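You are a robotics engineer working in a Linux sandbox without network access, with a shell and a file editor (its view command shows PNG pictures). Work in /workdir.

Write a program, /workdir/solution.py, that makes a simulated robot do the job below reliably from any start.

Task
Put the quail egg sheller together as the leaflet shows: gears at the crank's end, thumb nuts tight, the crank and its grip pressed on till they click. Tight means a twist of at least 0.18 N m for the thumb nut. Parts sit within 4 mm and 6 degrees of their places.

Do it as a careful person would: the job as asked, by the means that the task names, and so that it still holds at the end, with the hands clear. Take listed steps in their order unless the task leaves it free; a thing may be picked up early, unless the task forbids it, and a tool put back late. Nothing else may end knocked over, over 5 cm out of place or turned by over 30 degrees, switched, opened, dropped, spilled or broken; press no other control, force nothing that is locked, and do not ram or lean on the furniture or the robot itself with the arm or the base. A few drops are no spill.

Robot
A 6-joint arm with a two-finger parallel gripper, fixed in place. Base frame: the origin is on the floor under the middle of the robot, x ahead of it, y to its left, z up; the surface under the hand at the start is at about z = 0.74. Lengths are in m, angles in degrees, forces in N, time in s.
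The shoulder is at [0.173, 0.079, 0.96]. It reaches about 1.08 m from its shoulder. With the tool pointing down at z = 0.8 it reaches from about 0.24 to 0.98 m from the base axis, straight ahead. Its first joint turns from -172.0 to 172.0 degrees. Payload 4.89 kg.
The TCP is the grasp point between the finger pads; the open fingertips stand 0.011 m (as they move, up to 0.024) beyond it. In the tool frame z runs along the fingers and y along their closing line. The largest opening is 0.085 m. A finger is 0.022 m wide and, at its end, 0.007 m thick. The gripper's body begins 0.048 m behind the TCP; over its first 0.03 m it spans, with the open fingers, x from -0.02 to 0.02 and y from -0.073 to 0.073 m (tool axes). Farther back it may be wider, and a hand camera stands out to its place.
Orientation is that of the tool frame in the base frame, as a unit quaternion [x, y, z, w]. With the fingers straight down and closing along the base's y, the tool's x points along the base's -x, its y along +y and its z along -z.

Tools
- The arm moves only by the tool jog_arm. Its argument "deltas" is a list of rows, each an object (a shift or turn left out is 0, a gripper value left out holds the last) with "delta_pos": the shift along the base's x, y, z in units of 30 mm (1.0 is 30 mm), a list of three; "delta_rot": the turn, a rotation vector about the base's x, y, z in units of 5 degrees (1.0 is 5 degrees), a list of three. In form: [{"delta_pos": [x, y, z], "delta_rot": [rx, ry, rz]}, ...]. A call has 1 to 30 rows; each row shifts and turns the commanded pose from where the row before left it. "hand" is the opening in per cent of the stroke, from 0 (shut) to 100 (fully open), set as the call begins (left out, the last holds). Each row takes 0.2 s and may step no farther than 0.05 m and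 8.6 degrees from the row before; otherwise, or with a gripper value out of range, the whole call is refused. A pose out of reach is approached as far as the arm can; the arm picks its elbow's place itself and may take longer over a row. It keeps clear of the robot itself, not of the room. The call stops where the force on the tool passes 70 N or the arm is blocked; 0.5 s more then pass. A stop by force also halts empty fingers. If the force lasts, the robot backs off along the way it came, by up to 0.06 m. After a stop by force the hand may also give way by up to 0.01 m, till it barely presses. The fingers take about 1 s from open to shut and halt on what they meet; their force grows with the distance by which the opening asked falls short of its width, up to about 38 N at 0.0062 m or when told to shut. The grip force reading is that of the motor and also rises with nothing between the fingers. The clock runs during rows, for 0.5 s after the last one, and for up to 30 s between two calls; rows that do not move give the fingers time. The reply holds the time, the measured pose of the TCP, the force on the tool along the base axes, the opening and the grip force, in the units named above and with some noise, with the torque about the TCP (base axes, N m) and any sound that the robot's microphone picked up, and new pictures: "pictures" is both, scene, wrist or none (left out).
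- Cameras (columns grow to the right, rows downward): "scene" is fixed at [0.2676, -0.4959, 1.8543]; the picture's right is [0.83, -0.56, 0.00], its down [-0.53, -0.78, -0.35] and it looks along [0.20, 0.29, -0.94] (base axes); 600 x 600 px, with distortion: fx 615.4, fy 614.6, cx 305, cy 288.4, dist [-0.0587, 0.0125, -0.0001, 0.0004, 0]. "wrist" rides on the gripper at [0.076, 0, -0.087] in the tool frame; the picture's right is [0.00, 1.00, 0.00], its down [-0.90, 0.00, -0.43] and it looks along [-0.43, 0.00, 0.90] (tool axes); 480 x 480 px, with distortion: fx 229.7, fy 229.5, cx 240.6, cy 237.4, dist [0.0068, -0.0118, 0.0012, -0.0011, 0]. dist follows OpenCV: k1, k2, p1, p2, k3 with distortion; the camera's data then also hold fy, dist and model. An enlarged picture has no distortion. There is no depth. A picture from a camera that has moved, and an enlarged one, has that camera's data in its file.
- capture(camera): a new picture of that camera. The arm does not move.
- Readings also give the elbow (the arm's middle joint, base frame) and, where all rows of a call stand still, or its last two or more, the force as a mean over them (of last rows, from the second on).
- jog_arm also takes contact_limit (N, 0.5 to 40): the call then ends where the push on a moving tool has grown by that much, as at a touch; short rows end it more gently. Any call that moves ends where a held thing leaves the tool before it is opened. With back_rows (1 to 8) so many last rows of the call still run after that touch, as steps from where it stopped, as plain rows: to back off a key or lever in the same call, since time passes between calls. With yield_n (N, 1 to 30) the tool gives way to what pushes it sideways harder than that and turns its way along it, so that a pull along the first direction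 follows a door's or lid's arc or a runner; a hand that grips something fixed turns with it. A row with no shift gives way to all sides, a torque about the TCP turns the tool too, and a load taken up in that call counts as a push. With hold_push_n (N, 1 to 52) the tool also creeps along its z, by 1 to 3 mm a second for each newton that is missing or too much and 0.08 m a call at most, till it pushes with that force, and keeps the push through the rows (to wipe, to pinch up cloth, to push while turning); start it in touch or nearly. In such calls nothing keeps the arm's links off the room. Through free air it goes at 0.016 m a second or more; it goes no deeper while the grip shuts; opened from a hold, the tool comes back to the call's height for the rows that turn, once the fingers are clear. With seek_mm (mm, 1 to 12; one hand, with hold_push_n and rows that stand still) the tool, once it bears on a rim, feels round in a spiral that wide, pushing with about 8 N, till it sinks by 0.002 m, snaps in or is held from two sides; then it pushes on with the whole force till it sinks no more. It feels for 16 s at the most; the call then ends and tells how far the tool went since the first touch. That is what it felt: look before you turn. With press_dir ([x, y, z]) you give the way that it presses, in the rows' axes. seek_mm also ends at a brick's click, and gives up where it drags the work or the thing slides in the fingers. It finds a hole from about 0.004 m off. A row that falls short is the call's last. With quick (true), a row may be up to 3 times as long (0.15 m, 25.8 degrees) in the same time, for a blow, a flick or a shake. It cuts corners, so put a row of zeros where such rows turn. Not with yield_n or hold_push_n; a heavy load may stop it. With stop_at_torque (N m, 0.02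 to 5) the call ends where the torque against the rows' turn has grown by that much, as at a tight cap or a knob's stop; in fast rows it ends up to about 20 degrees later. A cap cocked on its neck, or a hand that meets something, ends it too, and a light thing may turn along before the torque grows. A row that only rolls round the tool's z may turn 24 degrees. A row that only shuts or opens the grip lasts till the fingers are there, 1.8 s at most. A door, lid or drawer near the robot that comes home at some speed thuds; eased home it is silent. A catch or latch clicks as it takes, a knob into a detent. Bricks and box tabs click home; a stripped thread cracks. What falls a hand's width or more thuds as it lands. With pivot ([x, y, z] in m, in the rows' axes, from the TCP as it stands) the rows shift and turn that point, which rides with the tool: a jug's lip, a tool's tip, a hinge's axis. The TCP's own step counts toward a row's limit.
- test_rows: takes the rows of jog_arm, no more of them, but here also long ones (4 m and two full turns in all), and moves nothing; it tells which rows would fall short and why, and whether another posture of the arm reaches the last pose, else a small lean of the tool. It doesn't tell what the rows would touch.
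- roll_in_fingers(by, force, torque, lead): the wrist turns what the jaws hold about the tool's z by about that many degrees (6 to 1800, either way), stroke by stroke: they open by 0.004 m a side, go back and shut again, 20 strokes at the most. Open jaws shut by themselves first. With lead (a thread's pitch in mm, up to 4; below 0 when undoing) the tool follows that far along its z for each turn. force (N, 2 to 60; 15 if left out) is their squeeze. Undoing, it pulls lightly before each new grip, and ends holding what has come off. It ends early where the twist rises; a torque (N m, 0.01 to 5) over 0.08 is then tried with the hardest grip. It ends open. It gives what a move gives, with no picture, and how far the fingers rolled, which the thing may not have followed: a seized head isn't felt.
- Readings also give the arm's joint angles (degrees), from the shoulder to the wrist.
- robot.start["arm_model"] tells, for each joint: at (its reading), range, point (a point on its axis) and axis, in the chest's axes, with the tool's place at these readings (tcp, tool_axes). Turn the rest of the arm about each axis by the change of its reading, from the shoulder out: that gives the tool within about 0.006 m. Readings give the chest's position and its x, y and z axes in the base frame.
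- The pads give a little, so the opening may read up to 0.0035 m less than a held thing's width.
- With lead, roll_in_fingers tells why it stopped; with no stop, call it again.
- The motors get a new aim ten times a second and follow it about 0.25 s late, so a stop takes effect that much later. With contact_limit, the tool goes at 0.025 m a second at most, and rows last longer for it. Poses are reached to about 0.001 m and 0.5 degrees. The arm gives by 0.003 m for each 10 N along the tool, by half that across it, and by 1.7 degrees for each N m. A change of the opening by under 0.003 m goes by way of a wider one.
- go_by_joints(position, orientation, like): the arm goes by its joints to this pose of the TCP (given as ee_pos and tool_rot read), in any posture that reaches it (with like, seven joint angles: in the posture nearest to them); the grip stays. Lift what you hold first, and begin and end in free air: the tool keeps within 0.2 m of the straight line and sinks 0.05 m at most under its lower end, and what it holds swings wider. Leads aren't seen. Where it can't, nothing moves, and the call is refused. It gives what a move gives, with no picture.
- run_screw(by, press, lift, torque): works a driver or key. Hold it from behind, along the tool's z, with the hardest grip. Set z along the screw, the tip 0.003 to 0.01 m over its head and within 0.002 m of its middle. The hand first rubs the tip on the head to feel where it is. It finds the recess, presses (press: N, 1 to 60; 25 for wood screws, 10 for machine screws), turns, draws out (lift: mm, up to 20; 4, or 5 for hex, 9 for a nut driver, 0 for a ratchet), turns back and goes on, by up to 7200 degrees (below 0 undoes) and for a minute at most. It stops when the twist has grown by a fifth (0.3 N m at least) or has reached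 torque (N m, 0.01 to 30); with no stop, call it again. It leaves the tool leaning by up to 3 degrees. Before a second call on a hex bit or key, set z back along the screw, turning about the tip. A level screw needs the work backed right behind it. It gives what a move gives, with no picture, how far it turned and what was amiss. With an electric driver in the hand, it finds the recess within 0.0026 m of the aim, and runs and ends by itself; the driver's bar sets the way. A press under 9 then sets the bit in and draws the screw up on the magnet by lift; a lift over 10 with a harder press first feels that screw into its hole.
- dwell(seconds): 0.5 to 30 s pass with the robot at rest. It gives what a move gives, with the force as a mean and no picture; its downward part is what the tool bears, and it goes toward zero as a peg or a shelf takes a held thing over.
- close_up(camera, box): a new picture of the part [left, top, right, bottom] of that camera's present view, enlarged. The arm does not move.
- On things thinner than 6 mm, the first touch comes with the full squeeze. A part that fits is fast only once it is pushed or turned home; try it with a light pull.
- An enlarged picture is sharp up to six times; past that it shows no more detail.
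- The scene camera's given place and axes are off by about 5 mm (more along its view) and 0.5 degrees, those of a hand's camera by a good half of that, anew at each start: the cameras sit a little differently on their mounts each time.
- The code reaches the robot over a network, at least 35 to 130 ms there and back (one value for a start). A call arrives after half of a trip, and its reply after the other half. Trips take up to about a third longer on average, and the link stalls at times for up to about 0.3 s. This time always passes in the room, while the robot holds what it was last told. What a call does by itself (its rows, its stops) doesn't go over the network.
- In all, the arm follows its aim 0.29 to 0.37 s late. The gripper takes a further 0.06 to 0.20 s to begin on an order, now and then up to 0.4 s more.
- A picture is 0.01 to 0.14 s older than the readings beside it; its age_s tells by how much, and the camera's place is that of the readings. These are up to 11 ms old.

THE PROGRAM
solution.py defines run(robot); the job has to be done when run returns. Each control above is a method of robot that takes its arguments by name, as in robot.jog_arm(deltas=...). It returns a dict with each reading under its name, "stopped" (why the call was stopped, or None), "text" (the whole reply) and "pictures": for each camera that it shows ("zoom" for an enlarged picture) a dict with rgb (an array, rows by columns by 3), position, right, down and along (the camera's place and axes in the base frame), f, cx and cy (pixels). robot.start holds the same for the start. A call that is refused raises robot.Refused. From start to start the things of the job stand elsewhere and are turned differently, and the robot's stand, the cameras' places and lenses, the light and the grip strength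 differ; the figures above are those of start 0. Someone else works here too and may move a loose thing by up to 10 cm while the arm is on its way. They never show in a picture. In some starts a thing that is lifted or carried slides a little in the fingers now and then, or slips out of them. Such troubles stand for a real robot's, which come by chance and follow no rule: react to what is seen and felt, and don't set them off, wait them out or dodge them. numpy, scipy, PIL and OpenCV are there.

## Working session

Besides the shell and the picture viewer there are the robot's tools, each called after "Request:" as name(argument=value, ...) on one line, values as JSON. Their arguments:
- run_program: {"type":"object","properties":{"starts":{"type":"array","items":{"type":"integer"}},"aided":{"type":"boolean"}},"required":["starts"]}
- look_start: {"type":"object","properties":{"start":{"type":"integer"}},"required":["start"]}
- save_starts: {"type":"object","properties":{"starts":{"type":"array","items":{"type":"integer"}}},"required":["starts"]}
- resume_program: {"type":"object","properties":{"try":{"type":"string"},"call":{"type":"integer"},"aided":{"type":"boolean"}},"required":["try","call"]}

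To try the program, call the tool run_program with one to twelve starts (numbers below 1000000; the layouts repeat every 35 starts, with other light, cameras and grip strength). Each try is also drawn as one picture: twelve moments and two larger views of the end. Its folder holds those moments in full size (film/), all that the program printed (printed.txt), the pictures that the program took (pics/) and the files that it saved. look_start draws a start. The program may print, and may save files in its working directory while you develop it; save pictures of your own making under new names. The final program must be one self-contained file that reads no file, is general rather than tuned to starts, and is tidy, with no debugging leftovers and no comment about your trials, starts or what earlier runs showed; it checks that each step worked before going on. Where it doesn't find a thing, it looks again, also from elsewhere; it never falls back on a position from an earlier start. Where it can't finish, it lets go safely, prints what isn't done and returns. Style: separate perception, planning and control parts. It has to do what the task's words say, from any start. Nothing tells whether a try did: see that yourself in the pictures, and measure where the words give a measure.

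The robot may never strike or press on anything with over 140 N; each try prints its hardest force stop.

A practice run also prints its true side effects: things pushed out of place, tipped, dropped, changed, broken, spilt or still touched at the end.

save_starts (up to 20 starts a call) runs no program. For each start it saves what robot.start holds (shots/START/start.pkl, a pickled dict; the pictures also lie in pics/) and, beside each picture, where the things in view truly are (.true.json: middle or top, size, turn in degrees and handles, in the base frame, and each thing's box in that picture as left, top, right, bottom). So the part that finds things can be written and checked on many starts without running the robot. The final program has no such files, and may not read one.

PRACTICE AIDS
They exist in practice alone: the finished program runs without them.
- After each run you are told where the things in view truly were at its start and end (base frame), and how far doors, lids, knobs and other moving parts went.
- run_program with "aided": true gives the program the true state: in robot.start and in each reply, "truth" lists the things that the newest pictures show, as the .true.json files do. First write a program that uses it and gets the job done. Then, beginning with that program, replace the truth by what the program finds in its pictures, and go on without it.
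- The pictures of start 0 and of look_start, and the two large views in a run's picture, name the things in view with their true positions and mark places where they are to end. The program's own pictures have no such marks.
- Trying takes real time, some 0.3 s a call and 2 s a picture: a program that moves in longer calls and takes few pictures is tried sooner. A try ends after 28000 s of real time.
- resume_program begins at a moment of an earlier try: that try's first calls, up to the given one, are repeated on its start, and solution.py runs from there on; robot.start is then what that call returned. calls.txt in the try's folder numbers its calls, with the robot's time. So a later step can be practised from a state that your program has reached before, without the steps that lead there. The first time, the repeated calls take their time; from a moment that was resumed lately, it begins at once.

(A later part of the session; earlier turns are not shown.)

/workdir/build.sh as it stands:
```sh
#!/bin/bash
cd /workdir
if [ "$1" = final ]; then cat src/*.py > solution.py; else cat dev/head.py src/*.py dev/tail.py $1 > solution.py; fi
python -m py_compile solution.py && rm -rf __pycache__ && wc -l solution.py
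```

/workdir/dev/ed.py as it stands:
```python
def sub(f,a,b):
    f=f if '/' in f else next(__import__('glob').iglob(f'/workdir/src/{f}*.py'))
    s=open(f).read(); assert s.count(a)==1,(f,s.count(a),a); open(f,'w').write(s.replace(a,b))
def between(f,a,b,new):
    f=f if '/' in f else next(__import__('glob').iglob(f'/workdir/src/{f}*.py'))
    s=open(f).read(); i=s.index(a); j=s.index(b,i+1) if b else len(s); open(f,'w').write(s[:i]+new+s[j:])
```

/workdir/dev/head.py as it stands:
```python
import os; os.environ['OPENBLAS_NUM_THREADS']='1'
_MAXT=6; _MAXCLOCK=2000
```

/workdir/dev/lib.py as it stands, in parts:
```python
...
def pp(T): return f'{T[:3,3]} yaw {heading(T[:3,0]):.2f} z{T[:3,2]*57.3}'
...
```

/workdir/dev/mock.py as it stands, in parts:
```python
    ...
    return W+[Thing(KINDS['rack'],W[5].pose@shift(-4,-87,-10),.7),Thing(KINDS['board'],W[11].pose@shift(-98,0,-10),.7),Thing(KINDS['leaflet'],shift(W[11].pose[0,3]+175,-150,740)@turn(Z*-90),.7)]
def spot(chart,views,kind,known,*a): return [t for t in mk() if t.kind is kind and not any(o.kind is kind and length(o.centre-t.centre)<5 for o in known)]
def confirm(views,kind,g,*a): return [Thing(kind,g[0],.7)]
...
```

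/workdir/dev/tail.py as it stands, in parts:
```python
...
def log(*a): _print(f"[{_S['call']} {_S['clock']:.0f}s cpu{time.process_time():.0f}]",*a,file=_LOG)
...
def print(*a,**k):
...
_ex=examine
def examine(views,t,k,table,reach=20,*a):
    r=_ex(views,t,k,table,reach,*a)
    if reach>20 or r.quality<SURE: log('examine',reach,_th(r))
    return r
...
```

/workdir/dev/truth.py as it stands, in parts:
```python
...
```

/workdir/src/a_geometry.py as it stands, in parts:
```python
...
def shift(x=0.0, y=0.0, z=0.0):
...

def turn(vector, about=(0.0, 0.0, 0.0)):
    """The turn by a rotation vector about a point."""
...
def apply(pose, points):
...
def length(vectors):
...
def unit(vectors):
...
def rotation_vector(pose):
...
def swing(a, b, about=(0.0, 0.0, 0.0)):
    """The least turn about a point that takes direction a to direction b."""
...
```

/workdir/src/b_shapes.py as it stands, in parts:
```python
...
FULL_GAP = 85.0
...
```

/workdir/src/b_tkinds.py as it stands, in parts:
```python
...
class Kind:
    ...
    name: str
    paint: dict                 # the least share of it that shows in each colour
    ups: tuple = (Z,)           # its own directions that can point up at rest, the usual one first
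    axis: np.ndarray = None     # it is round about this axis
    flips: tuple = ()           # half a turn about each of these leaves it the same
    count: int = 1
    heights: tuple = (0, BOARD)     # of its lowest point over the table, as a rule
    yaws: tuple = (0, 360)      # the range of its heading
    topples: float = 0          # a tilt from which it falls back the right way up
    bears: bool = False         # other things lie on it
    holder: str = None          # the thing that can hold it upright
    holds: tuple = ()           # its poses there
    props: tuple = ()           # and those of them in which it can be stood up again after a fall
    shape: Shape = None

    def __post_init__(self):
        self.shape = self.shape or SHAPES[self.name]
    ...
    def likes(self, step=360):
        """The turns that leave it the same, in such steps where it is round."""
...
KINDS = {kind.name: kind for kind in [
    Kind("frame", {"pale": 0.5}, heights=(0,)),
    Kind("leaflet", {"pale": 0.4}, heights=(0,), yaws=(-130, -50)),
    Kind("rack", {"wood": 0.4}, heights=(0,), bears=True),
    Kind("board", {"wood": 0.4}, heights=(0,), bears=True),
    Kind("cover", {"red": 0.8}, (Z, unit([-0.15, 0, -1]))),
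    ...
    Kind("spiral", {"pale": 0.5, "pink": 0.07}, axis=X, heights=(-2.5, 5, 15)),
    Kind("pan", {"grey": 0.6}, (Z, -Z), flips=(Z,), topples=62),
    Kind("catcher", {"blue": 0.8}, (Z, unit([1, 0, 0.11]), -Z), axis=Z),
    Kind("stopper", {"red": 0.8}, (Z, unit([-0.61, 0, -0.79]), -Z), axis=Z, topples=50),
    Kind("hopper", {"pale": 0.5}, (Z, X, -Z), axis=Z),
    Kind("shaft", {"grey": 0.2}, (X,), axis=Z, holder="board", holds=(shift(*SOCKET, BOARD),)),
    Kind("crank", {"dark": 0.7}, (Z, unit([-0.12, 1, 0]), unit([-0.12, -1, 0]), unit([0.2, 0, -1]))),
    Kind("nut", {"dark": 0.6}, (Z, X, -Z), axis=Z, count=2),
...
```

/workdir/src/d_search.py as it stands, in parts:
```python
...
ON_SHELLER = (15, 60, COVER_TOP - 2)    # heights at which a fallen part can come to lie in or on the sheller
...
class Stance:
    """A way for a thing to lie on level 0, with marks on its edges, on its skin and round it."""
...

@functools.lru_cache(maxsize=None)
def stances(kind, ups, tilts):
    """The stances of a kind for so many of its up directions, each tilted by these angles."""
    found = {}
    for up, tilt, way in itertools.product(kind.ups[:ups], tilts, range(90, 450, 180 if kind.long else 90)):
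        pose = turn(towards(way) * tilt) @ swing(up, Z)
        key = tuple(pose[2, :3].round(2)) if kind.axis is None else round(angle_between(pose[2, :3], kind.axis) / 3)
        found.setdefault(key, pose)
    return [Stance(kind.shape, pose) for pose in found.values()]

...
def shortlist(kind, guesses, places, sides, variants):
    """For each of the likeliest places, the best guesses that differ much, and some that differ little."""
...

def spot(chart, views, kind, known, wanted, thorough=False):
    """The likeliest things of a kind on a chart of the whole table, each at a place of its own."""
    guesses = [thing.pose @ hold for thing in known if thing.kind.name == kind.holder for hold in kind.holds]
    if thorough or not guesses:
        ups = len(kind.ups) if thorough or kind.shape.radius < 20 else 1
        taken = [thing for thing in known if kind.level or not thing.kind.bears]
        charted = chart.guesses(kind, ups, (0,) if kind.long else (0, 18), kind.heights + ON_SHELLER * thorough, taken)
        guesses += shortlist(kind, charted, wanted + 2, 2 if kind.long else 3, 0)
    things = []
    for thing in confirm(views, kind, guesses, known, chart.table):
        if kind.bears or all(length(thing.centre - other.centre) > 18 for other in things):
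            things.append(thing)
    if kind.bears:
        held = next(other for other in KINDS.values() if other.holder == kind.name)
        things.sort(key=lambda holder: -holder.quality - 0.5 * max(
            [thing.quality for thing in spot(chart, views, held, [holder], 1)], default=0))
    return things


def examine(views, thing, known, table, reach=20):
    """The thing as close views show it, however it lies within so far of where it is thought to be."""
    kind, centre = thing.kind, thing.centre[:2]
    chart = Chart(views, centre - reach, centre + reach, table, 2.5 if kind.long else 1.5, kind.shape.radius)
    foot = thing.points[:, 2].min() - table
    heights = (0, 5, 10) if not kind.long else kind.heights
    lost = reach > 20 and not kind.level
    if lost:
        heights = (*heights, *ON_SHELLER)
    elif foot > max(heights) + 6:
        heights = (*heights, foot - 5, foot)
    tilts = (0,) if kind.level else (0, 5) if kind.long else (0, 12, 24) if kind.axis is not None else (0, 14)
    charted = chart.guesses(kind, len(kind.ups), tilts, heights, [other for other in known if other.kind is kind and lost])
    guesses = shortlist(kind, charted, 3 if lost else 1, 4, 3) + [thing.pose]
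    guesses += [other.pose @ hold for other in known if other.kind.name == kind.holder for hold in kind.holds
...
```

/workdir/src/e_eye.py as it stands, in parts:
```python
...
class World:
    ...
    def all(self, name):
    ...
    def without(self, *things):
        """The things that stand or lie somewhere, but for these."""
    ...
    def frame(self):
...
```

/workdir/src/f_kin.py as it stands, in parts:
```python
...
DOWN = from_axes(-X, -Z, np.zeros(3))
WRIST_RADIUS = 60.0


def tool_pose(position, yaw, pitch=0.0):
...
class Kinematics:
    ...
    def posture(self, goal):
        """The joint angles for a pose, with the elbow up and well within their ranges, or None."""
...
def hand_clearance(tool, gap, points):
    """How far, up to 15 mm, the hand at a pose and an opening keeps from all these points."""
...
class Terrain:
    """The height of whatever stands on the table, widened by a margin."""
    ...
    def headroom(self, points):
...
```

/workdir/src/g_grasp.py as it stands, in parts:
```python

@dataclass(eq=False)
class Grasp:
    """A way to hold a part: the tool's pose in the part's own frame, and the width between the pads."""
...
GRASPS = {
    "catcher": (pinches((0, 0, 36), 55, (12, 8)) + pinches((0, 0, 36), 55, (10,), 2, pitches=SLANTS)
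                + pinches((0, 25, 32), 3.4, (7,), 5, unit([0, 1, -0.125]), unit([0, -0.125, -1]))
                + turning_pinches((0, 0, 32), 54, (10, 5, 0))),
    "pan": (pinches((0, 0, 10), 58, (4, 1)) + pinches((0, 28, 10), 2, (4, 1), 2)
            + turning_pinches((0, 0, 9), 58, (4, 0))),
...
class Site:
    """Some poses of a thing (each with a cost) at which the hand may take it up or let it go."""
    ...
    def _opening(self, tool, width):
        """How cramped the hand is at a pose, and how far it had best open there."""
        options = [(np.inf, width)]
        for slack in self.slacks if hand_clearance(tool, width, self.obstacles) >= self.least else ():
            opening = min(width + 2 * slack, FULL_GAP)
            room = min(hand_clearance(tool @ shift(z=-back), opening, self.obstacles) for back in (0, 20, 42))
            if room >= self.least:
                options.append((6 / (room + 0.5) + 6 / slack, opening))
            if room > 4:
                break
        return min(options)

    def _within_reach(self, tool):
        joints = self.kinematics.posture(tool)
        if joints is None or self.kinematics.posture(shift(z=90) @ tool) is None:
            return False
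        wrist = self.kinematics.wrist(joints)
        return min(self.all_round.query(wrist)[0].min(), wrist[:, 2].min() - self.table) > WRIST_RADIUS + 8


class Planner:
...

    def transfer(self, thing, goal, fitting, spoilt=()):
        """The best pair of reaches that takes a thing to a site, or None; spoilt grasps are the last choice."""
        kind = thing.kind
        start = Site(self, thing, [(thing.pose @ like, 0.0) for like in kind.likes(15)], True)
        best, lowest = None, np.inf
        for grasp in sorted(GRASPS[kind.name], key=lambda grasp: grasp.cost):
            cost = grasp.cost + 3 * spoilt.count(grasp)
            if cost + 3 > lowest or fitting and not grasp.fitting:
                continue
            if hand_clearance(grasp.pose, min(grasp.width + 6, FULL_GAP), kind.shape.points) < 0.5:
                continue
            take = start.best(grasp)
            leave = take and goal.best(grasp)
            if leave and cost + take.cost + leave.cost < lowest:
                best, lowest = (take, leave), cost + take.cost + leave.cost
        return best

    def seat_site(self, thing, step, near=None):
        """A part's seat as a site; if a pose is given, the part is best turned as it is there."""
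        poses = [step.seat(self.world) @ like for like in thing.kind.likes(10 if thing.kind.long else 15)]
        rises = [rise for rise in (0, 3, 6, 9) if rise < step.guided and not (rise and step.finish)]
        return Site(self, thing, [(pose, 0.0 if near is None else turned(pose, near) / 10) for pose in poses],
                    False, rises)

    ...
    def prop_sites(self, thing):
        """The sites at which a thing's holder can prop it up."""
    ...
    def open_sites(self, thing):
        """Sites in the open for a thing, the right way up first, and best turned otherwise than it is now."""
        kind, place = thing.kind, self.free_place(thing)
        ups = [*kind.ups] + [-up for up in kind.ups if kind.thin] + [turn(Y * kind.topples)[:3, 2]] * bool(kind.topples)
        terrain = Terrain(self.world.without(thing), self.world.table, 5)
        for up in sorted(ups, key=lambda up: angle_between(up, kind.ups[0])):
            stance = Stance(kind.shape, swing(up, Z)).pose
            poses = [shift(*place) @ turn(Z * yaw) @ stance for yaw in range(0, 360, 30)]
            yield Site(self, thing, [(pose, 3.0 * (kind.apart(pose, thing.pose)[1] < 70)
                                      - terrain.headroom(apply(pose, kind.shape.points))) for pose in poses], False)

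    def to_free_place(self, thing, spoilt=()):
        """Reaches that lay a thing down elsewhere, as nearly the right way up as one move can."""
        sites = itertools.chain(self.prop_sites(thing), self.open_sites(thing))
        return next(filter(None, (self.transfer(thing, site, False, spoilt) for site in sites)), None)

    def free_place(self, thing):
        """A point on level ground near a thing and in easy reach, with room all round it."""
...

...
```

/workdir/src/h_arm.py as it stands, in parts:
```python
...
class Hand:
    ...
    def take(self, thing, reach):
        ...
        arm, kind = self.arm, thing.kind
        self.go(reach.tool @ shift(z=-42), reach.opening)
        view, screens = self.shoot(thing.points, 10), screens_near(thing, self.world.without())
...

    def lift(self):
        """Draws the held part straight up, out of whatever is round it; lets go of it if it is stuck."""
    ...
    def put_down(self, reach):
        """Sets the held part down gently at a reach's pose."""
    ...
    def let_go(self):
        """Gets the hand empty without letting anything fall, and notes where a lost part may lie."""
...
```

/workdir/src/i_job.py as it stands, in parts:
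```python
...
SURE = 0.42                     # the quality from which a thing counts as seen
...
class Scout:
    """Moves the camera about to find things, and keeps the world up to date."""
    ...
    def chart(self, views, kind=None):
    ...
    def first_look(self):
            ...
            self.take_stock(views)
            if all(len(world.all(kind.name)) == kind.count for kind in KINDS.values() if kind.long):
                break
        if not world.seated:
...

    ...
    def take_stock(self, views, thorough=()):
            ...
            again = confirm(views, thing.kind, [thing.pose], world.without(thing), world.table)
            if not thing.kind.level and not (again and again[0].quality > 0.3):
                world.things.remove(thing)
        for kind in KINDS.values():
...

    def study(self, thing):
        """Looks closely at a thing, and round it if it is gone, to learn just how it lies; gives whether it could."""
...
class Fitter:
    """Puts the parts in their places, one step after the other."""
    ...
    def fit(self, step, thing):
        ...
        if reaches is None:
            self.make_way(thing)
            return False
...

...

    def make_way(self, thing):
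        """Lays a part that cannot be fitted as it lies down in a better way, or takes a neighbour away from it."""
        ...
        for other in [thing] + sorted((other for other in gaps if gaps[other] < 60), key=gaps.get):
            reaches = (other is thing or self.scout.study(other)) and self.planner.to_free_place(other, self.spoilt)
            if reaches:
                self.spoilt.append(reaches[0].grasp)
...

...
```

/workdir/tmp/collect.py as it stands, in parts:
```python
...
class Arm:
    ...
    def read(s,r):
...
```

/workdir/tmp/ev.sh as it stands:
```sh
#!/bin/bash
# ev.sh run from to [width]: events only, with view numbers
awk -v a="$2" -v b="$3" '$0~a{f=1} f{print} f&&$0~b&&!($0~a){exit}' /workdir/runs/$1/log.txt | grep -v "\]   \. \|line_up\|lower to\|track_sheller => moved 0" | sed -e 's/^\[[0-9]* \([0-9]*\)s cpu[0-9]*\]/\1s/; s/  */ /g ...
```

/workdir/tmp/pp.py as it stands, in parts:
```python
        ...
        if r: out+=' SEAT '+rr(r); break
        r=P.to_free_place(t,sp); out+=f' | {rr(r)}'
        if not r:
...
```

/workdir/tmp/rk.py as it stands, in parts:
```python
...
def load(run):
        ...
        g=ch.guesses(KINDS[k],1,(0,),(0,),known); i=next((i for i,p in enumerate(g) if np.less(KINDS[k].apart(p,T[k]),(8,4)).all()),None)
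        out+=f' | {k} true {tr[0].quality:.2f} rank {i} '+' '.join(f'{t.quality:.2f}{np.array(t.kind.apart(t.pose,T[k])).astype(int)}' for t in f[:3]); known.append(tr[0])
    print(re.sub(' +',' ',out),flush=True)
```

```bash
cd /workdir && python - <<'E'
exec(open('dev/ed.py').read())
between('d_','def spot(','def examine(','''def spot(chart, views, kind, known, wanted, thorough=False):
    """The likeliest things of a kind on a chart of the whole table, each at a place of its own."""
    if kind.bears:
        return spot_holder(chart, views, kind, known)
    guesses = [thing.pose @ hold for thing in known if thing.kind.name == kind.holder for hold in kind.holds]
    if thorough or not guesses:
        ups = len(kind.ups) if thorough or kind.shape.radius < 20 else 1
        taken = [thing for thing in known if kind.level or not thing.kind.bears]
        charted = chart.guesses(kind, ups, (0,) if kind.long else (0, 18), kind.heights + ON_SHELLER * thorough, taken)
        guesses += shortlist(kind, charted, wanted + 2, 2 if kind.long else 3, 0)
    things = []
    for thing in confirm(views, kind, guesses, known, chart.table):
        if all(length(thing.centre - other.centre) > 18 for other in things):
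            things.append(thing)
    return things


def spot_holder(chart, views, kind, known):
    """The likeliest poses of a board, whose parallel edges are easily taken for one another."""
    table, held = chart.table, next(other for other in KINDS.values() if other.holder == kind.name)

    def merit(holder):
        return holder.quality + 0.5 * max([thing.quality for thing in spot(chart, views, held, [holder], 1)], default=0)

    charted = chart.guesses(kind, 1, (0,), kind.heights, [thing for thing in known if thing.kind.level])
    things = []
    for thing in confirm(views, kind, shortlist(kind, charted, 8, 2, 1), known, table)[:3]:
        slides = [thing.pose @ shift(y=step) for step in range(-35, 36, 7)]
        things += confirm(views, kind, slides, known, table)[:1]
    return sorted(things, key=merit, reverse=True)


''')
sub('i_','''            if not thing.kind.level and not (again and again[0].quality > 0.3):
''','''            if not (thing.quality >= SURE if thing.kind.level else again and again[0].quality > 0.3):
''')
sub('i_','''            if all(len(world.all(kind.name)) == kind.count for kind in KINDS.values() if kind.long):
''','''            sure = [thing.kind for thing in world.things if thing.quality >= SURE]
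            if all(sure.count(kind) == kind.count for kind in KINDS.values() if kind.long):
''')
sub('/workdir/tmp/rk.py',"rank {i} '","rank {i} {time.time()-t0:.0f}s '")
E
(python tmp/rk.py runs/016_* runs/014_start27 > tmp/a.txt &  python tmp/rk.py runs/015_*  > tmp/b.txt; wait); cat tmp/a.txt tmp/b.txt; for d in runs/01[56]_*; do grep -m1 take_stock $d/log.txt | grep -o '[a-z]* 0\.[0-4][0-9]' | tr '\n' ' '; echo -n "<${d##*start} "; done
```

```text
016_start10 | rack true 0.51 rank 0 5s 0.52[2 0] 0.52[2 0] 0.26[ 81 179] | board true 0.66 rank 0 6s 0.67[0 0] 0.59[ 3 179] 0.46[ 9 179]
016_start11 | rack true 0.45 rank 0 6s 0.48[2 0] 0.48[2 0] 0.29[ 76 179] | board true 0.66 rank 0 5s 0.67[1 0] 0.48[ 4 179] 0.48[ 4 179]
016_start12 | rack true 0.60 rank 0 5s 0.60[2 0] 0.36[ 3 179] 0.36[ 3 179] | board true 0.68 rank 0 5s 0.68[0 0] 0.59[ 3 179] 0.59[ 3 179]
016_start13 | rack true 0.44 rank 0 6s 0.45[1 0] 0.31[ 81 179] 0.31[ 81 179] | board true 0.62 rank 0 4s 0.64[1 0] 0.44[ 2 179] 0.44[ 2 179]
016_start14 | rack true 0.46 rank 0 6s 0.46[1 0] 0.46[1 0] 0.26[105 178] | board true 0.57 rank 0 7s 0.57[0 0] 0.61[ 3 179] 0.61[ 3 179]
016_start15 | rack true 0.52 rank None 7s 0.52[1 0] 0.52[1 0] 0.33[ 81 179] | board true 0.67 rank 0 4s 0.65[1 0] 0.48[ 3 179] 0.48[ 3 179]
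016_start18 | rack true 0.58 rank 0 6s 0.59[2 0] 0.58[2 0] 0.58[2 0] | board true 0.67 rank 0 4s 0.67[4 0] 0.54[ 2 179] 0.54[ 2 179]
016_start4 | rack true 0.56 rank 0 5s 0.56[2 0] 0.31[611 179] 0.33[ 4 179] | board true 0.68 rank 0 4s 0.68[1 0] 0.49[ 4 179] 0.44[ 10 179]
016_start5 | rack true 0.55 rank 0 6s 0.55[1 0] 0.54[1 0] 0.54[1 0] | board true 0.63 rank 0 4s 0.65[0 0] 0.56[ 6 179] 0.56[ 6 179]
016_start6 | rack true 0.58 rank 0 6s 0.58[3 0] 0.58[3 0] 0.34[ 2 179] | board true 0.67 rank 0 4s 0.68[1 0] 0.66[ 3 179] 0.49[ 49 179]
016_start8 | rack true 0.58 rank 6 5s 0.58[0 0] 0.37[ 0 179] 0.37[ 0 179] | board true 0.56 rank 1 5s 0.57[0 0] 0.57[0 0] 0.53[ 54 179]
016_start9 | rack true 0.55 rank 2 6s 0.55[2 0] 0.55[2 0] 0.29[ 80 179] | board true 0.68 rank 0 5s 0.68[0 0] 0.66[ 3 179] 0.48[ 49 179]
014_start27 | rack true 0.51 rank 0 6s 0.52[2 0] 0.52[2 0] 0.32[ 54 179] | board true 0.69 rank 0 4s 0.69[0 0] 0.64[ 3 179] 0.64[ 3 179]
015_start0 | rack true 0.57 rank 0 8s 0.58[1 0] 0.57[1 0] 0.57[1 0] | board true 0.66 rank 0 7s 0.66[0 0] 0.55[ 0 179] 0.55[ 0 179]
015_start1 | rack true 0.51 rank 0 5s 0.51[2 0] 0.51[2 0] 0.51[2 0] | board true 0.66 rank 0 5s 0.66[0 0] 0.49[ 9 179] 0.36[103 89]
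015_start16 | rack true 0.51 rank 0 6s 0.52[1 0] 0.52[1 0] 0.35[ 16 179] | board true 0.66 rank 0 5s 0.67[1 0] 0.61[ 3 179] 0.61[ 3 179]
015_start17 | rack true 0.47 rank 0 7s 0.47[1 0] 0.47[1 0] 0.47[1 0] | board true 0.64 rank 0 6s 0.64[0 0] 0.64[0 0] 0.46[ 9 179]
015_start2 | rack true 0.49 rank 0 5s 0.49[2 0] 0.49[2 0] 0.49[2 0] | board true 0.58 rank 0 5s 0.60[5 0] 0.50[ 1 179] 0.33[38 90]
015_start20 | rack true 0.52 rank 0 7s 0.53[1 0] 0.53[1 0] 0.32[ 5 179] | board true 0.56 rank 0 5s 0.57[2 0] 0.61[ 2 179] 0.61[ 2 179]
015_start21 | rack true 0.50 rank 0 6s 0.50[2 0] 0.50[2 0] 0.33[ 24 179] | board true 0.54 rank 0 5s 0.56[1 0] 0.53[ 45 179] 0.45[ 4 179]
015_start23 | rack true 0.53 rank 0 5s 0.54[2 0] 0.54[2 0] 0.53[2 0] | board true 0.71 rank 0 4s 0.71[0 0] 0.71[0 0] 0.53[ 1 179]
015_start25 | rack true 0.50 rank 0 6s 0.51[1 0] 0.51[1 0] 0.51[1 0] | board true 0.57 rank 0 4s 0.57[1 0] 0.52[ 2 179] 0.52[ 2 179]
015_start3 | rack true 0.52 rank 1 5s 0.52[2 0] 0.52[2 0] 0.28[ 75 179] | board true 0.62 rank 0 5s 0.62[0 0] 0.46[ 1 179] 0.46[ 1 179]
015_start34 | rack true 0.51 rank 0 6s 0.51[1 0] 0.51[1 0] 0.30[ 4 179] | board true 0.62 rank 0 4s 0.62[1 0] 0.46[ 4 179] 0.46[ 4 179]
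015_start7 | rack true 0.55 rank 0 6s 0.55[1 0] 0.33[ 1 179] 0.33[ 1 179] | board true 0.63 rank 0 4s 0.65[1 0] 0.63[ 2 179] 0.63[ 2 179]
<0 <1 catcher 0.35 <16 rack 0.48 roller 0.44 pan 0.46 grip 0.44 <17 rack 0.49 nut 0.43 <2 roller 0.41 roller 0.39 spiral 0.43 grip 0.44 <20 pane 0.47 catcher 0.45 crank 0.35 <21 <23 <25 rack 0.40 <3 roller 0.47 pan 0.45 <34 crank 0.49 <7 catcher 0.30 <10 rack 0.45 <11 <12 rack 0.45 <13 rack 0.46 board 0.47 pane 0.48 spiral 0.42 grip 0.47 <14 rack 0.36 roller 0.30 <15 <18 <4 <5 roller 0.49 <6 rack 0.25 pane 0.44 pane 0.28 <8 <9 
```

```bash
cd /workdir && python - <<'E'
exec(open('dev/ed.py').read())
sub('i_','''            sure = [thing.kind for thing in world.things if thing.quality >= SURE]
            if all(sure.count(kind) == kind.count for kind in KINDS.values() if kind.long):
''','''            seen = [thing.kind for thing in world.things if thing.quality >= SURE or not thing.kind.level]
            if all(seen.count(kind) == kind.count for kind in KINDS.values() if kind.long):
''')
import json
for s in range(35):
    th=json.load(open(f'shots/{s}/pics/000_scene.true.json'))['things']
    print(s,[(t['name'][:7],[round(1000*c) for c in t.get('centre',t.get('top'))[:2]],t['yaw']) for t in th if t['name'] in('sheller leaflet','roller board')],end='; ')
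E
grep take_stock runs/015_start21/log.txt | cut -c1-150; tmp/ev.sh 016_start10 "= grip" "END" 170; grep "sits => . *grip\|sits => False" runs/016_*/log.txt | cut -c1-200
```

```text
0 []; 1 []; 2 []; 3 []; 4 []; 5 []; 6 []; 7 []; 8 []; 9 []; 10 []; 11 []; 12 []; 13 []; 14 []; 15 []; 16 []; 17 []; 18 []; 19 []; 20 []; 21 []; 22 []; 23 []; 24 []; 25 []; 26 []; 27 []; 28 []; 29 []; 30 []; 31 []; 32 []; 33 []; 34 []; [23 34s cpu38] take_stock => frame 0.54 [ 739 -184  799]; rack 0.50 [683 131 758]; board 0.55 [ 699 -474  755]; cover 0.63 [ 784 -475  762]; pane 0.62
[34 75s cpu41] take_stock => frame 0.54 [ 739 -184  799]; rack 0.50 [683 131 758]; board 0.55 [ 699 -474  755]; cover 0.63 [ 784 -475  762]; pane 0.62
v 1180s do ======== grip
v156 1187s study True grip q0.88 c[469.4 -546.2 753.5] yaw 1.0 up[0. 0. 57.3] true-est [-0.4 -0.8 -0.5] tilt 0 yaw -178.0
v156 1187s to_seat width 17.9 gcost 0.0 [469.4 -546.2 772.2] lean[0. -0.] yaw -14 open 36 rise 0 cost 1.5 -> [680.5 -277.3 903.1] lean[0.3 -0.3] yaw -59 open 30 rise 0 co
v160 1208s look_at_held grip q0.67 change [-0.1 0.5 0.1] r[0.1 -0.1 0.] true-est [-0.4 -0. -0.2] tilt 1 yaw 137.0
v160 1214s lower True grip calls 2 off [-2.5 -0.6 15.1]
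v163 1231s sits True grip q0.86 off [0.7 -1.8 0.6] r[0.4 0.2 -0.] true-est [-0.6 -0.7 0.] tilt 1 yaw 137.0
v163 1231s inspect ======== inspect
v169 1245s sits True catcher q0.80 off [1.4 -0.4 0.2] r[0.1 0. 0.] true-est [-1. 0.1 0.2] tilt 0 yaw 162.0
v169 1245s sits True stopper q0.66 off [0.1 1.3 0.3] r[0.2 -0. 0.] true-est [-0.2 0.1 0.4] tilt 0 yaw -101.0
v169 1245s sits True grip q0.72 off [0.7 -2.3 0.6] r[0.2 0.1 -0.] true-est [-0.3 -0.4 0.1] tilt 1 yaw 137.0
v169 1245s PRINT JOB DONE
v169 1245s PRINT The sheller is put together.
v169 1245s END cpu 105 wall 1716 MB 332
runs/016_start4/log.txt:[524 1290s cpu110] sits => False grip q0.00 off [0.5 1.2 0. ] r[0. 0. 0.] true-est [ 0.  -1.   0.8] tilt 1 yaw 167.0
runs/016_start6/log.txt:[586 1395s cpu137] sits => False grip q0.00 off [0. 0. 0.] r[0. 0. 0.] true-est [-0.4 -1.2  0.9] tilt 1 yaw -58.0
```

```bash
cd /workdir && python - <<'E'
exec(open('dev/ed.py').read())
sub('b_t','''unit([-0.12, -1, 0]), unit([0.2, 0, -1]))),''','''unit([-0.12, -1, 0]), unit([0.2, 0, -1])), topples=38),''')
between('g_','    def transfer(','    def seat_site(','''    def start_site(self, thing, pose):
        return Site(self, thing, [(pose @ like, 0.0) for like in thing.kind.likes(15)], True)

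    def transfer(self, thing, goal, fitting, spoilt=()):
        """The best pair of reaches that takes a thing to a site, or None; spoilt grasps are the last choice."""
        start, best, lowest = self.start_site(thing, thing.pose), None, np.inf
        for grasp in grasps_of(thing.kind, fitting):
            cost = grasp.cost + 3 * spoilt.count(grasp)
            take = cost + 3 <= lowest and start.best(grasp)
            leave = take and goal.best(grasp)
            if leave and cost + take.cost + leave.cost < lowest:
                best, lowest = (take, leave), cost + take.cost + leave.cost
        return best

''')
sub('g_','''@dataclass
class Reach:''','''@functools.lru_cache(maxsize=None)
def grasps_of(kind, fitting):
    """The grasps, the best first, in which the hand keeps clear of the part and, if asked, can fit it."""
    return [grasp for grasp in sorted(GRASPS[kind.name], key=lambda grasp: grasp.cost) if grasp.fitting >= fitting
            and hand_clearance(grasp.pose, min(grasp.width + 6, FULL_GAP), kind.shape.points) >= 0.5]


@dataclass
class Reach:''')
between('g_','    def to_free_place(','    def free_place(','''    def to_free_place(self, thing, spoilt=(), step=None):
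        """Reaches that lay a thing down elsewhere, as nearly the right way up as one move can."""
        seat = step and self.seat_site(thing, step)
        onward = [grasp for grasp in grasps_of(thing.kind, True) if seat and seat.best(grasp)]
        for site in itertools.chain(self.prop_sites(thing), self.open_sites(thing)):
            if self.transfer(thing, site, False):
                site.poses = [(pose, cost + 20 * (not any(map(self.start_site(thing, pose).best, onward))))
                              for pose, cost in site.poses]
                return self.transfer(thing, site, False, spoilt)
        return None

''')
sub('i_','self.make_way(thing)','self.make_way(step, thing)')
sub('i_','def make_way(self, thing):','def make_way(self, step, thing):')
sub('i_','''            reaches = (other is thing or self.scout.study(other)) and self.planner.to_free_place(other, self.spoilt)
''','''            if other is thing:
                reaches = self.planner.to_free_place(thing, self.spoilt, step)
            else:
                reaches = self.scout.study(other) and self.planner.to_free_place(other, self.spoilt)
''')
sub('/workdir/tmp/pp.py','P.to_free_place(t,sp)','P.to_free_place(t,sp,st)')
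E
(timeout 550 python tmp/pp.py crank 1 0 1 2 3 4 5 6 7 8 9 > tmp/a.txt 2>&1 & timeout 550 python tmp/pp.py shaft 0 0 1 2 3 4 5 6 7 8 9 10 11 12 13 > tmp/b.txt 2>&1; wait); cat tmp/a.txt tmp/b.txt
```

```text
0 [ 457. -445.  759.] | w54.6 g2 7>7 t90 | w54.6 g3 7>7 t90 | w54.6 g2 7>7 t90 | w54.6 g3 7>7 t90 11s
1 [ 554. -335.  759.] | w54.6 g2 7>7 t90 | w54.6 g3 7>7 t90 | w54.6 g2 7>7 t90 | w54.6 g3 7>7 t90 9s
2 [ 424. -319.  759.] | w54.6 g2 7>7 t90 | w54.6 g2 7>7 t90 | w54.6 g3 7>7 t90 | w54.6 g3 7>7 t90 9s
3 [ 399. -436.  749.] | w54.6 g2 7>7 t90 | w54.6 g2 7>7 t90 | w54.6 g3 7>7 t90 | w54.6 g3 7>7 t90 7s
4 [ 523. -327.  759.] | w54.6 g2 7>7 t90 | w54.6 g2 7>7 t90 | w54.6 g3 7>7 t90 | w54.6 g3 7>7 t90 9s
5 [ 494. -446.  759.] | w54.6 g2 7>7 t90 | w54.6 g2 7>7 t90 | w54.6 g3 7>7 t90 | w54.6 g3 7>7 t90 9s
6 [ 679. -476.  759.] | w54.6 g2 7>7 t90 | w54.6 g2 7>7 t90 | w54.6 g3 7>7 t90 | w54.6 g3 7>7 t90 11s
7 [ 630. -469.  759.] | w54.6 g2 7>7 t90 | w54.6 g3 7>7 t90 | w54.6 g2 7>7 t90 | w54.6 g3 7>7 t90 9s
8 [ 573. -204.  749.] | w54.6 g2 7>7 t90 | w54.6 g3 7>7 t90 | w54.6 g2 7>7 t90 | w54.6 g3 7>7 t90 9s
9 [ 564. -536.  759.] | w54.6 g2 7>7 t90 | w54.6 g2 7>7 t90 | w54.6 g3 7>7 t90 | w54.6 g3 7>7 t90 10s
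0 [ 514. -449.  757.] | None takes 0 leaves 0 place [555. 150. 750.] near [(3, 'crank'), (4, 'stopper')] 32s
1 [ 611. -392.  757.] | w14 g3 0>0 t90 SEAT w14 g5 30>60 t0 47s
2 [ 482. -377.  757.] SEAT w14 g5 30>60 t0 7s
3 [ 677. -545.  757.] SEAT w14 g5 30>60 t0 4s
4 [ 554. -345.  757.] SEAT w14 g5 30>60 t0 7s
5 [ 541. -493.  757.] SEAT w14 g5 30>60 t0 7s
6 [ 713. -509.  757.] SEAT w14 g5 30>60 t0 8s
7 [ 679. -487.  757.] | w14 g3 0>0 t90 SEAT w14 g5 30>60 t0 51s
8 [ 633. -391.  757.] SEAT w14 g5 30>60 t0 3s
9 [ 731. -467.  757.] SEAT w14 g5 30>60 t0 8s
10 [ 701. -419.  757.] SEAT w14 g5 30>60 t0 8s
11 [ 669. -452.  757.] | w14 g2 0>0 t90 SEAT w14 g5 30>60 t0 45s
12 [ 721. -325.  757.] | w14 g2 0>0 t90 SEAT w14 g5 30>60 t0 58s
13 [ 512. -240.  747.] SEAT w14 g5 30>60 t0 10s
```

```bash
cd /workdir && python - <<'E'
exec(open('dev/ed.py').read())
sub('b_t','''    topples: float = 0          # a tilt from which it falls back the right way up''','''    topples: tuple = ()         # tilts (rotation vectors) from which it falls back the right way up''')
sub('b_t','topples=62','topples=(Y * 62,)')
sub('b_t','topples=50','topples=(Y * 50,)')
sub('b_t','''unit([0.2, 0, -1])), topples=38),''','''unit([0.2, 0, -1])),
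         topples=(X * 38, X * -38)),''')
sub('g_','''[turn(Y * kind.topples)[:3, 2]] * bool(kind.topples)''','''[turn(tilt)[:3, 2] for tilt in kind.topples]''')
E
(timeout 550 python tmp/pp.py crank 1 0 1 2 3 4 5 6 7 8 9 > tmp/a.txt 2>&1 & timeout 550 python tmp/pp.py crank 3 0 1 2 3 4 5  > tmp/b.txt 2>&1; wait); cat tmp/a.txt tmp/b.txt
```

```text
0 [ 457. -445.  759.] | w54.6 g3 7>52 t38 SEAT w21.6 g0 0>0 t0 3s
1 [ 554. -335.  759.] | w54.6 g3 7>52 t38 SEAT w21.6 g0 0>0 t0 3s
2 [ 424. -319.  759.] | w54.6 g3 7>52 t38 SEAT w21.6 g0 0>0 t0 2s
3 [ 399. -436.  749.] | w54.6 g2 7>52 t38 SEAT w21.6 g0 0>0 t0 1s
4 [ 523. -327.  759.] | w54.6 g2 7>52 t38 SEAT w21.6 g0 0>0 t0 2s
5 [ 494. -446.  759.] | w54.6 g4 31>22 t38 SEAT w21.6 g0 0>0 t0 3s
6 [ 679. -476.  759.] | w54.6 g2 7>52 t38 SEAT w21.6 g0 0>0 t0 3s
7 [ 630. -469.  759.] | w54.6 g2 7>52 t38 SEAT w21.6 g0 0>0 t0 3s
8 [ 573. -204.  749.] | w54.6 g3 7>52 t38 SEAT w21.6 g0 0>0 t0 3s
9 [ 564. -536.  759.] | w54.6 g2 7>52 t38 SEAT w21.6 g0 0>0 t0 2s
0 [ 457. -445.  759.] | w54.6 g5 32>60 t90 | w54.6 g3 7>52 t38 SEAT w21.6 g0 0>0 t0 8s
1 [ 534. -258.  749.] | w54.6 g5 32>32 t169 | w54.6 g5 32>60 t90 | w54.6 g4 31>22 t38 SEAT w21.6 g0 0>0 t0 10s
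2 [ 424. -319.  759.] | w54.6 g5 61>31 t90 | w54.6 g2 7>52 t38 SEAT w21.6 g0 0>0 t0 6s
3 [ 399. -436.  749.] | w54.6 g5 32>60 t90 | w54.6 g3 7>52 t38 SEAT w21.6 g0 0>0 t0 5s
4 [ 523. -327.  759.] | w54.6 g5 32>60 t90 | w54.6 g2 7>52 t38 SEAT w21.6 g0 0>0 t0 8s
5 [ 494. -446.  759.] | w54.6 g5 61>31 t90 | w54.6 g4 31>22 t38 SEAT w21.6 g0 0>0 t0 8s
```

```bash
cd /workdir && cat > dev/x_stage.py <<'E'
# practice only: lay parts down in awkward ways first, then let the program deal with them
import random
_MAXT=99; _MAXCLOCK=2300
class _Skip(BaseException): pass
_do=Fitter.do; _fit=Fitter.fit; _find=Scout.find
def _stage(self,step,target):
    P=self.planner; th=_find(self.scout,step); k=th.kind; place=P.free_place(th); full=rotation_vector(swing(Z,target))
    for share in (0.45,) if k.thin else (1,.85,.7,.6):
        stance=Stance(k.shape,swing(turn(full*share)[:3,2],Z)).pose; T=Terrain(self.world.without(th),self.world.table,5)
        poses=[shift(*place)@turn(Z*y)@stance for y in range(0,360,30)]
        r=P.transfer(th,Site(P,th,[(p,random.uniform(0,6)-T.headroom(apply(p,k.shape.points))) for p in poses],False),False)
        if r:
            log('PRINT STAGE',step.name,share); self.hand.take(th,r[0]); self.hand.lift(); self.hand.put_down(r[1]); th.quality=0; return
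    log('PRINT NO STAGE',step.name)
def _newfind(self,step):
    _S['n']+=1
    if _S['n']>6: raise _Skip()
    return _find(self,step)
def _newdo(self,step):
    if step.kind=='nut' or step.base not in self.world.seated: return
    if 'set' not in _S:
        random.seed(int(self.world.frame.pose[0,3]*100)); _S['set']={random.choice(['first pane','second pane']):0,**random.choice([dict(catcher=1,shaft=0,crank=1),dict(hopper=1,stopper=1,crank=2)])}
    _S['n']=0
    try:
        if step.name in _S['set']:
            try: _stage(self,step,KINDS[step.kind].ups[_S['set'][step.name]])
            except Trouble as e: log('PRINT STAGING FAILED',e); self.hand.let_go()
        _do(self,step)
        if step.name in _S['set']: log('PRINT OK',step.name,_S['n'])
    except _Skip: log('PRINT SKIP',step.name); self.hand.let_go()
Fitter.do=_newdo; Scout.find=_newfind; Fitter.inspect=lambda *a:None
E
./build.sh dev/x_stage.py && (for s in 4; do timeout 550 python dev/mock.py $s 0.0 ; grep -c . /tmp/mock/log.txt; grep -A8 "BUG" /tmp/mock/log.txt | head -20;  grep "PRINT" /tmp/mock/log.txt | cut -c1-150 | tail -20; done)
```

```text
2279 solution.py
633
[207 326s cpu10] PRINT STAGE second pane 0.45
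[257 421s cpu12] PRINT OK second pane 1
[320 511s cpu18] PRINT STAGE hopper 1
[320 511s cpu18] PRINT STAGING FAILED a pose is out of the arm's reach
[348 544s cpu19] PRINT OK hopper 1
[354 551s cpu21] PRINT STAGE crank 0.85
[403 623s cpu23] PRINT OK crank 1
[409 630s cpu27] PRINT STAGE stopper 0.7
[456 697s cpu29] PRINT OK stopper 1
[486 734s cpu31] PRINT The sheller is put together.
```

```bash
cd /workdir && python - <<'E'
exec(open('dev/ed.py').read())
sub('g_','''        joints = self.kinematics.posture(tool)
        if joints is None or self.kinematics.posture(shift(z=90) @ tool) is None:
            return False
''','''        joints, beyond = self.kinematics.posture(tool), (shift(z=90) @ tool, tool @ shift(z=-STAND_OFF))
        if joints is None or any(self.kinematics.posture(pose) is None for pose in beyond):
            return False
''')
sub('g_','''            room = min(hand_clearance(tool @ shift(z=-back), opening, self.obstacles) for back in (0, 20, 42))
''','''            room = min(hand_clearance(tool @ shift(z=-back), opening, self.obstacles) for back in (0, 20, STAND_OFF))
''')
sub('h_','shift(z=-42)','shift(z=-STAND_OFF)')
sub('f_','''WRIST_RADIUS = 60.0
''','''WRIST_RADIUS = 60.0
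STAND_OFF = 42.0                # from so far back the hand comes straight on to a part
''')
E
./build.sh dev/x_stage.py
```

```text
2280 solution.py
```

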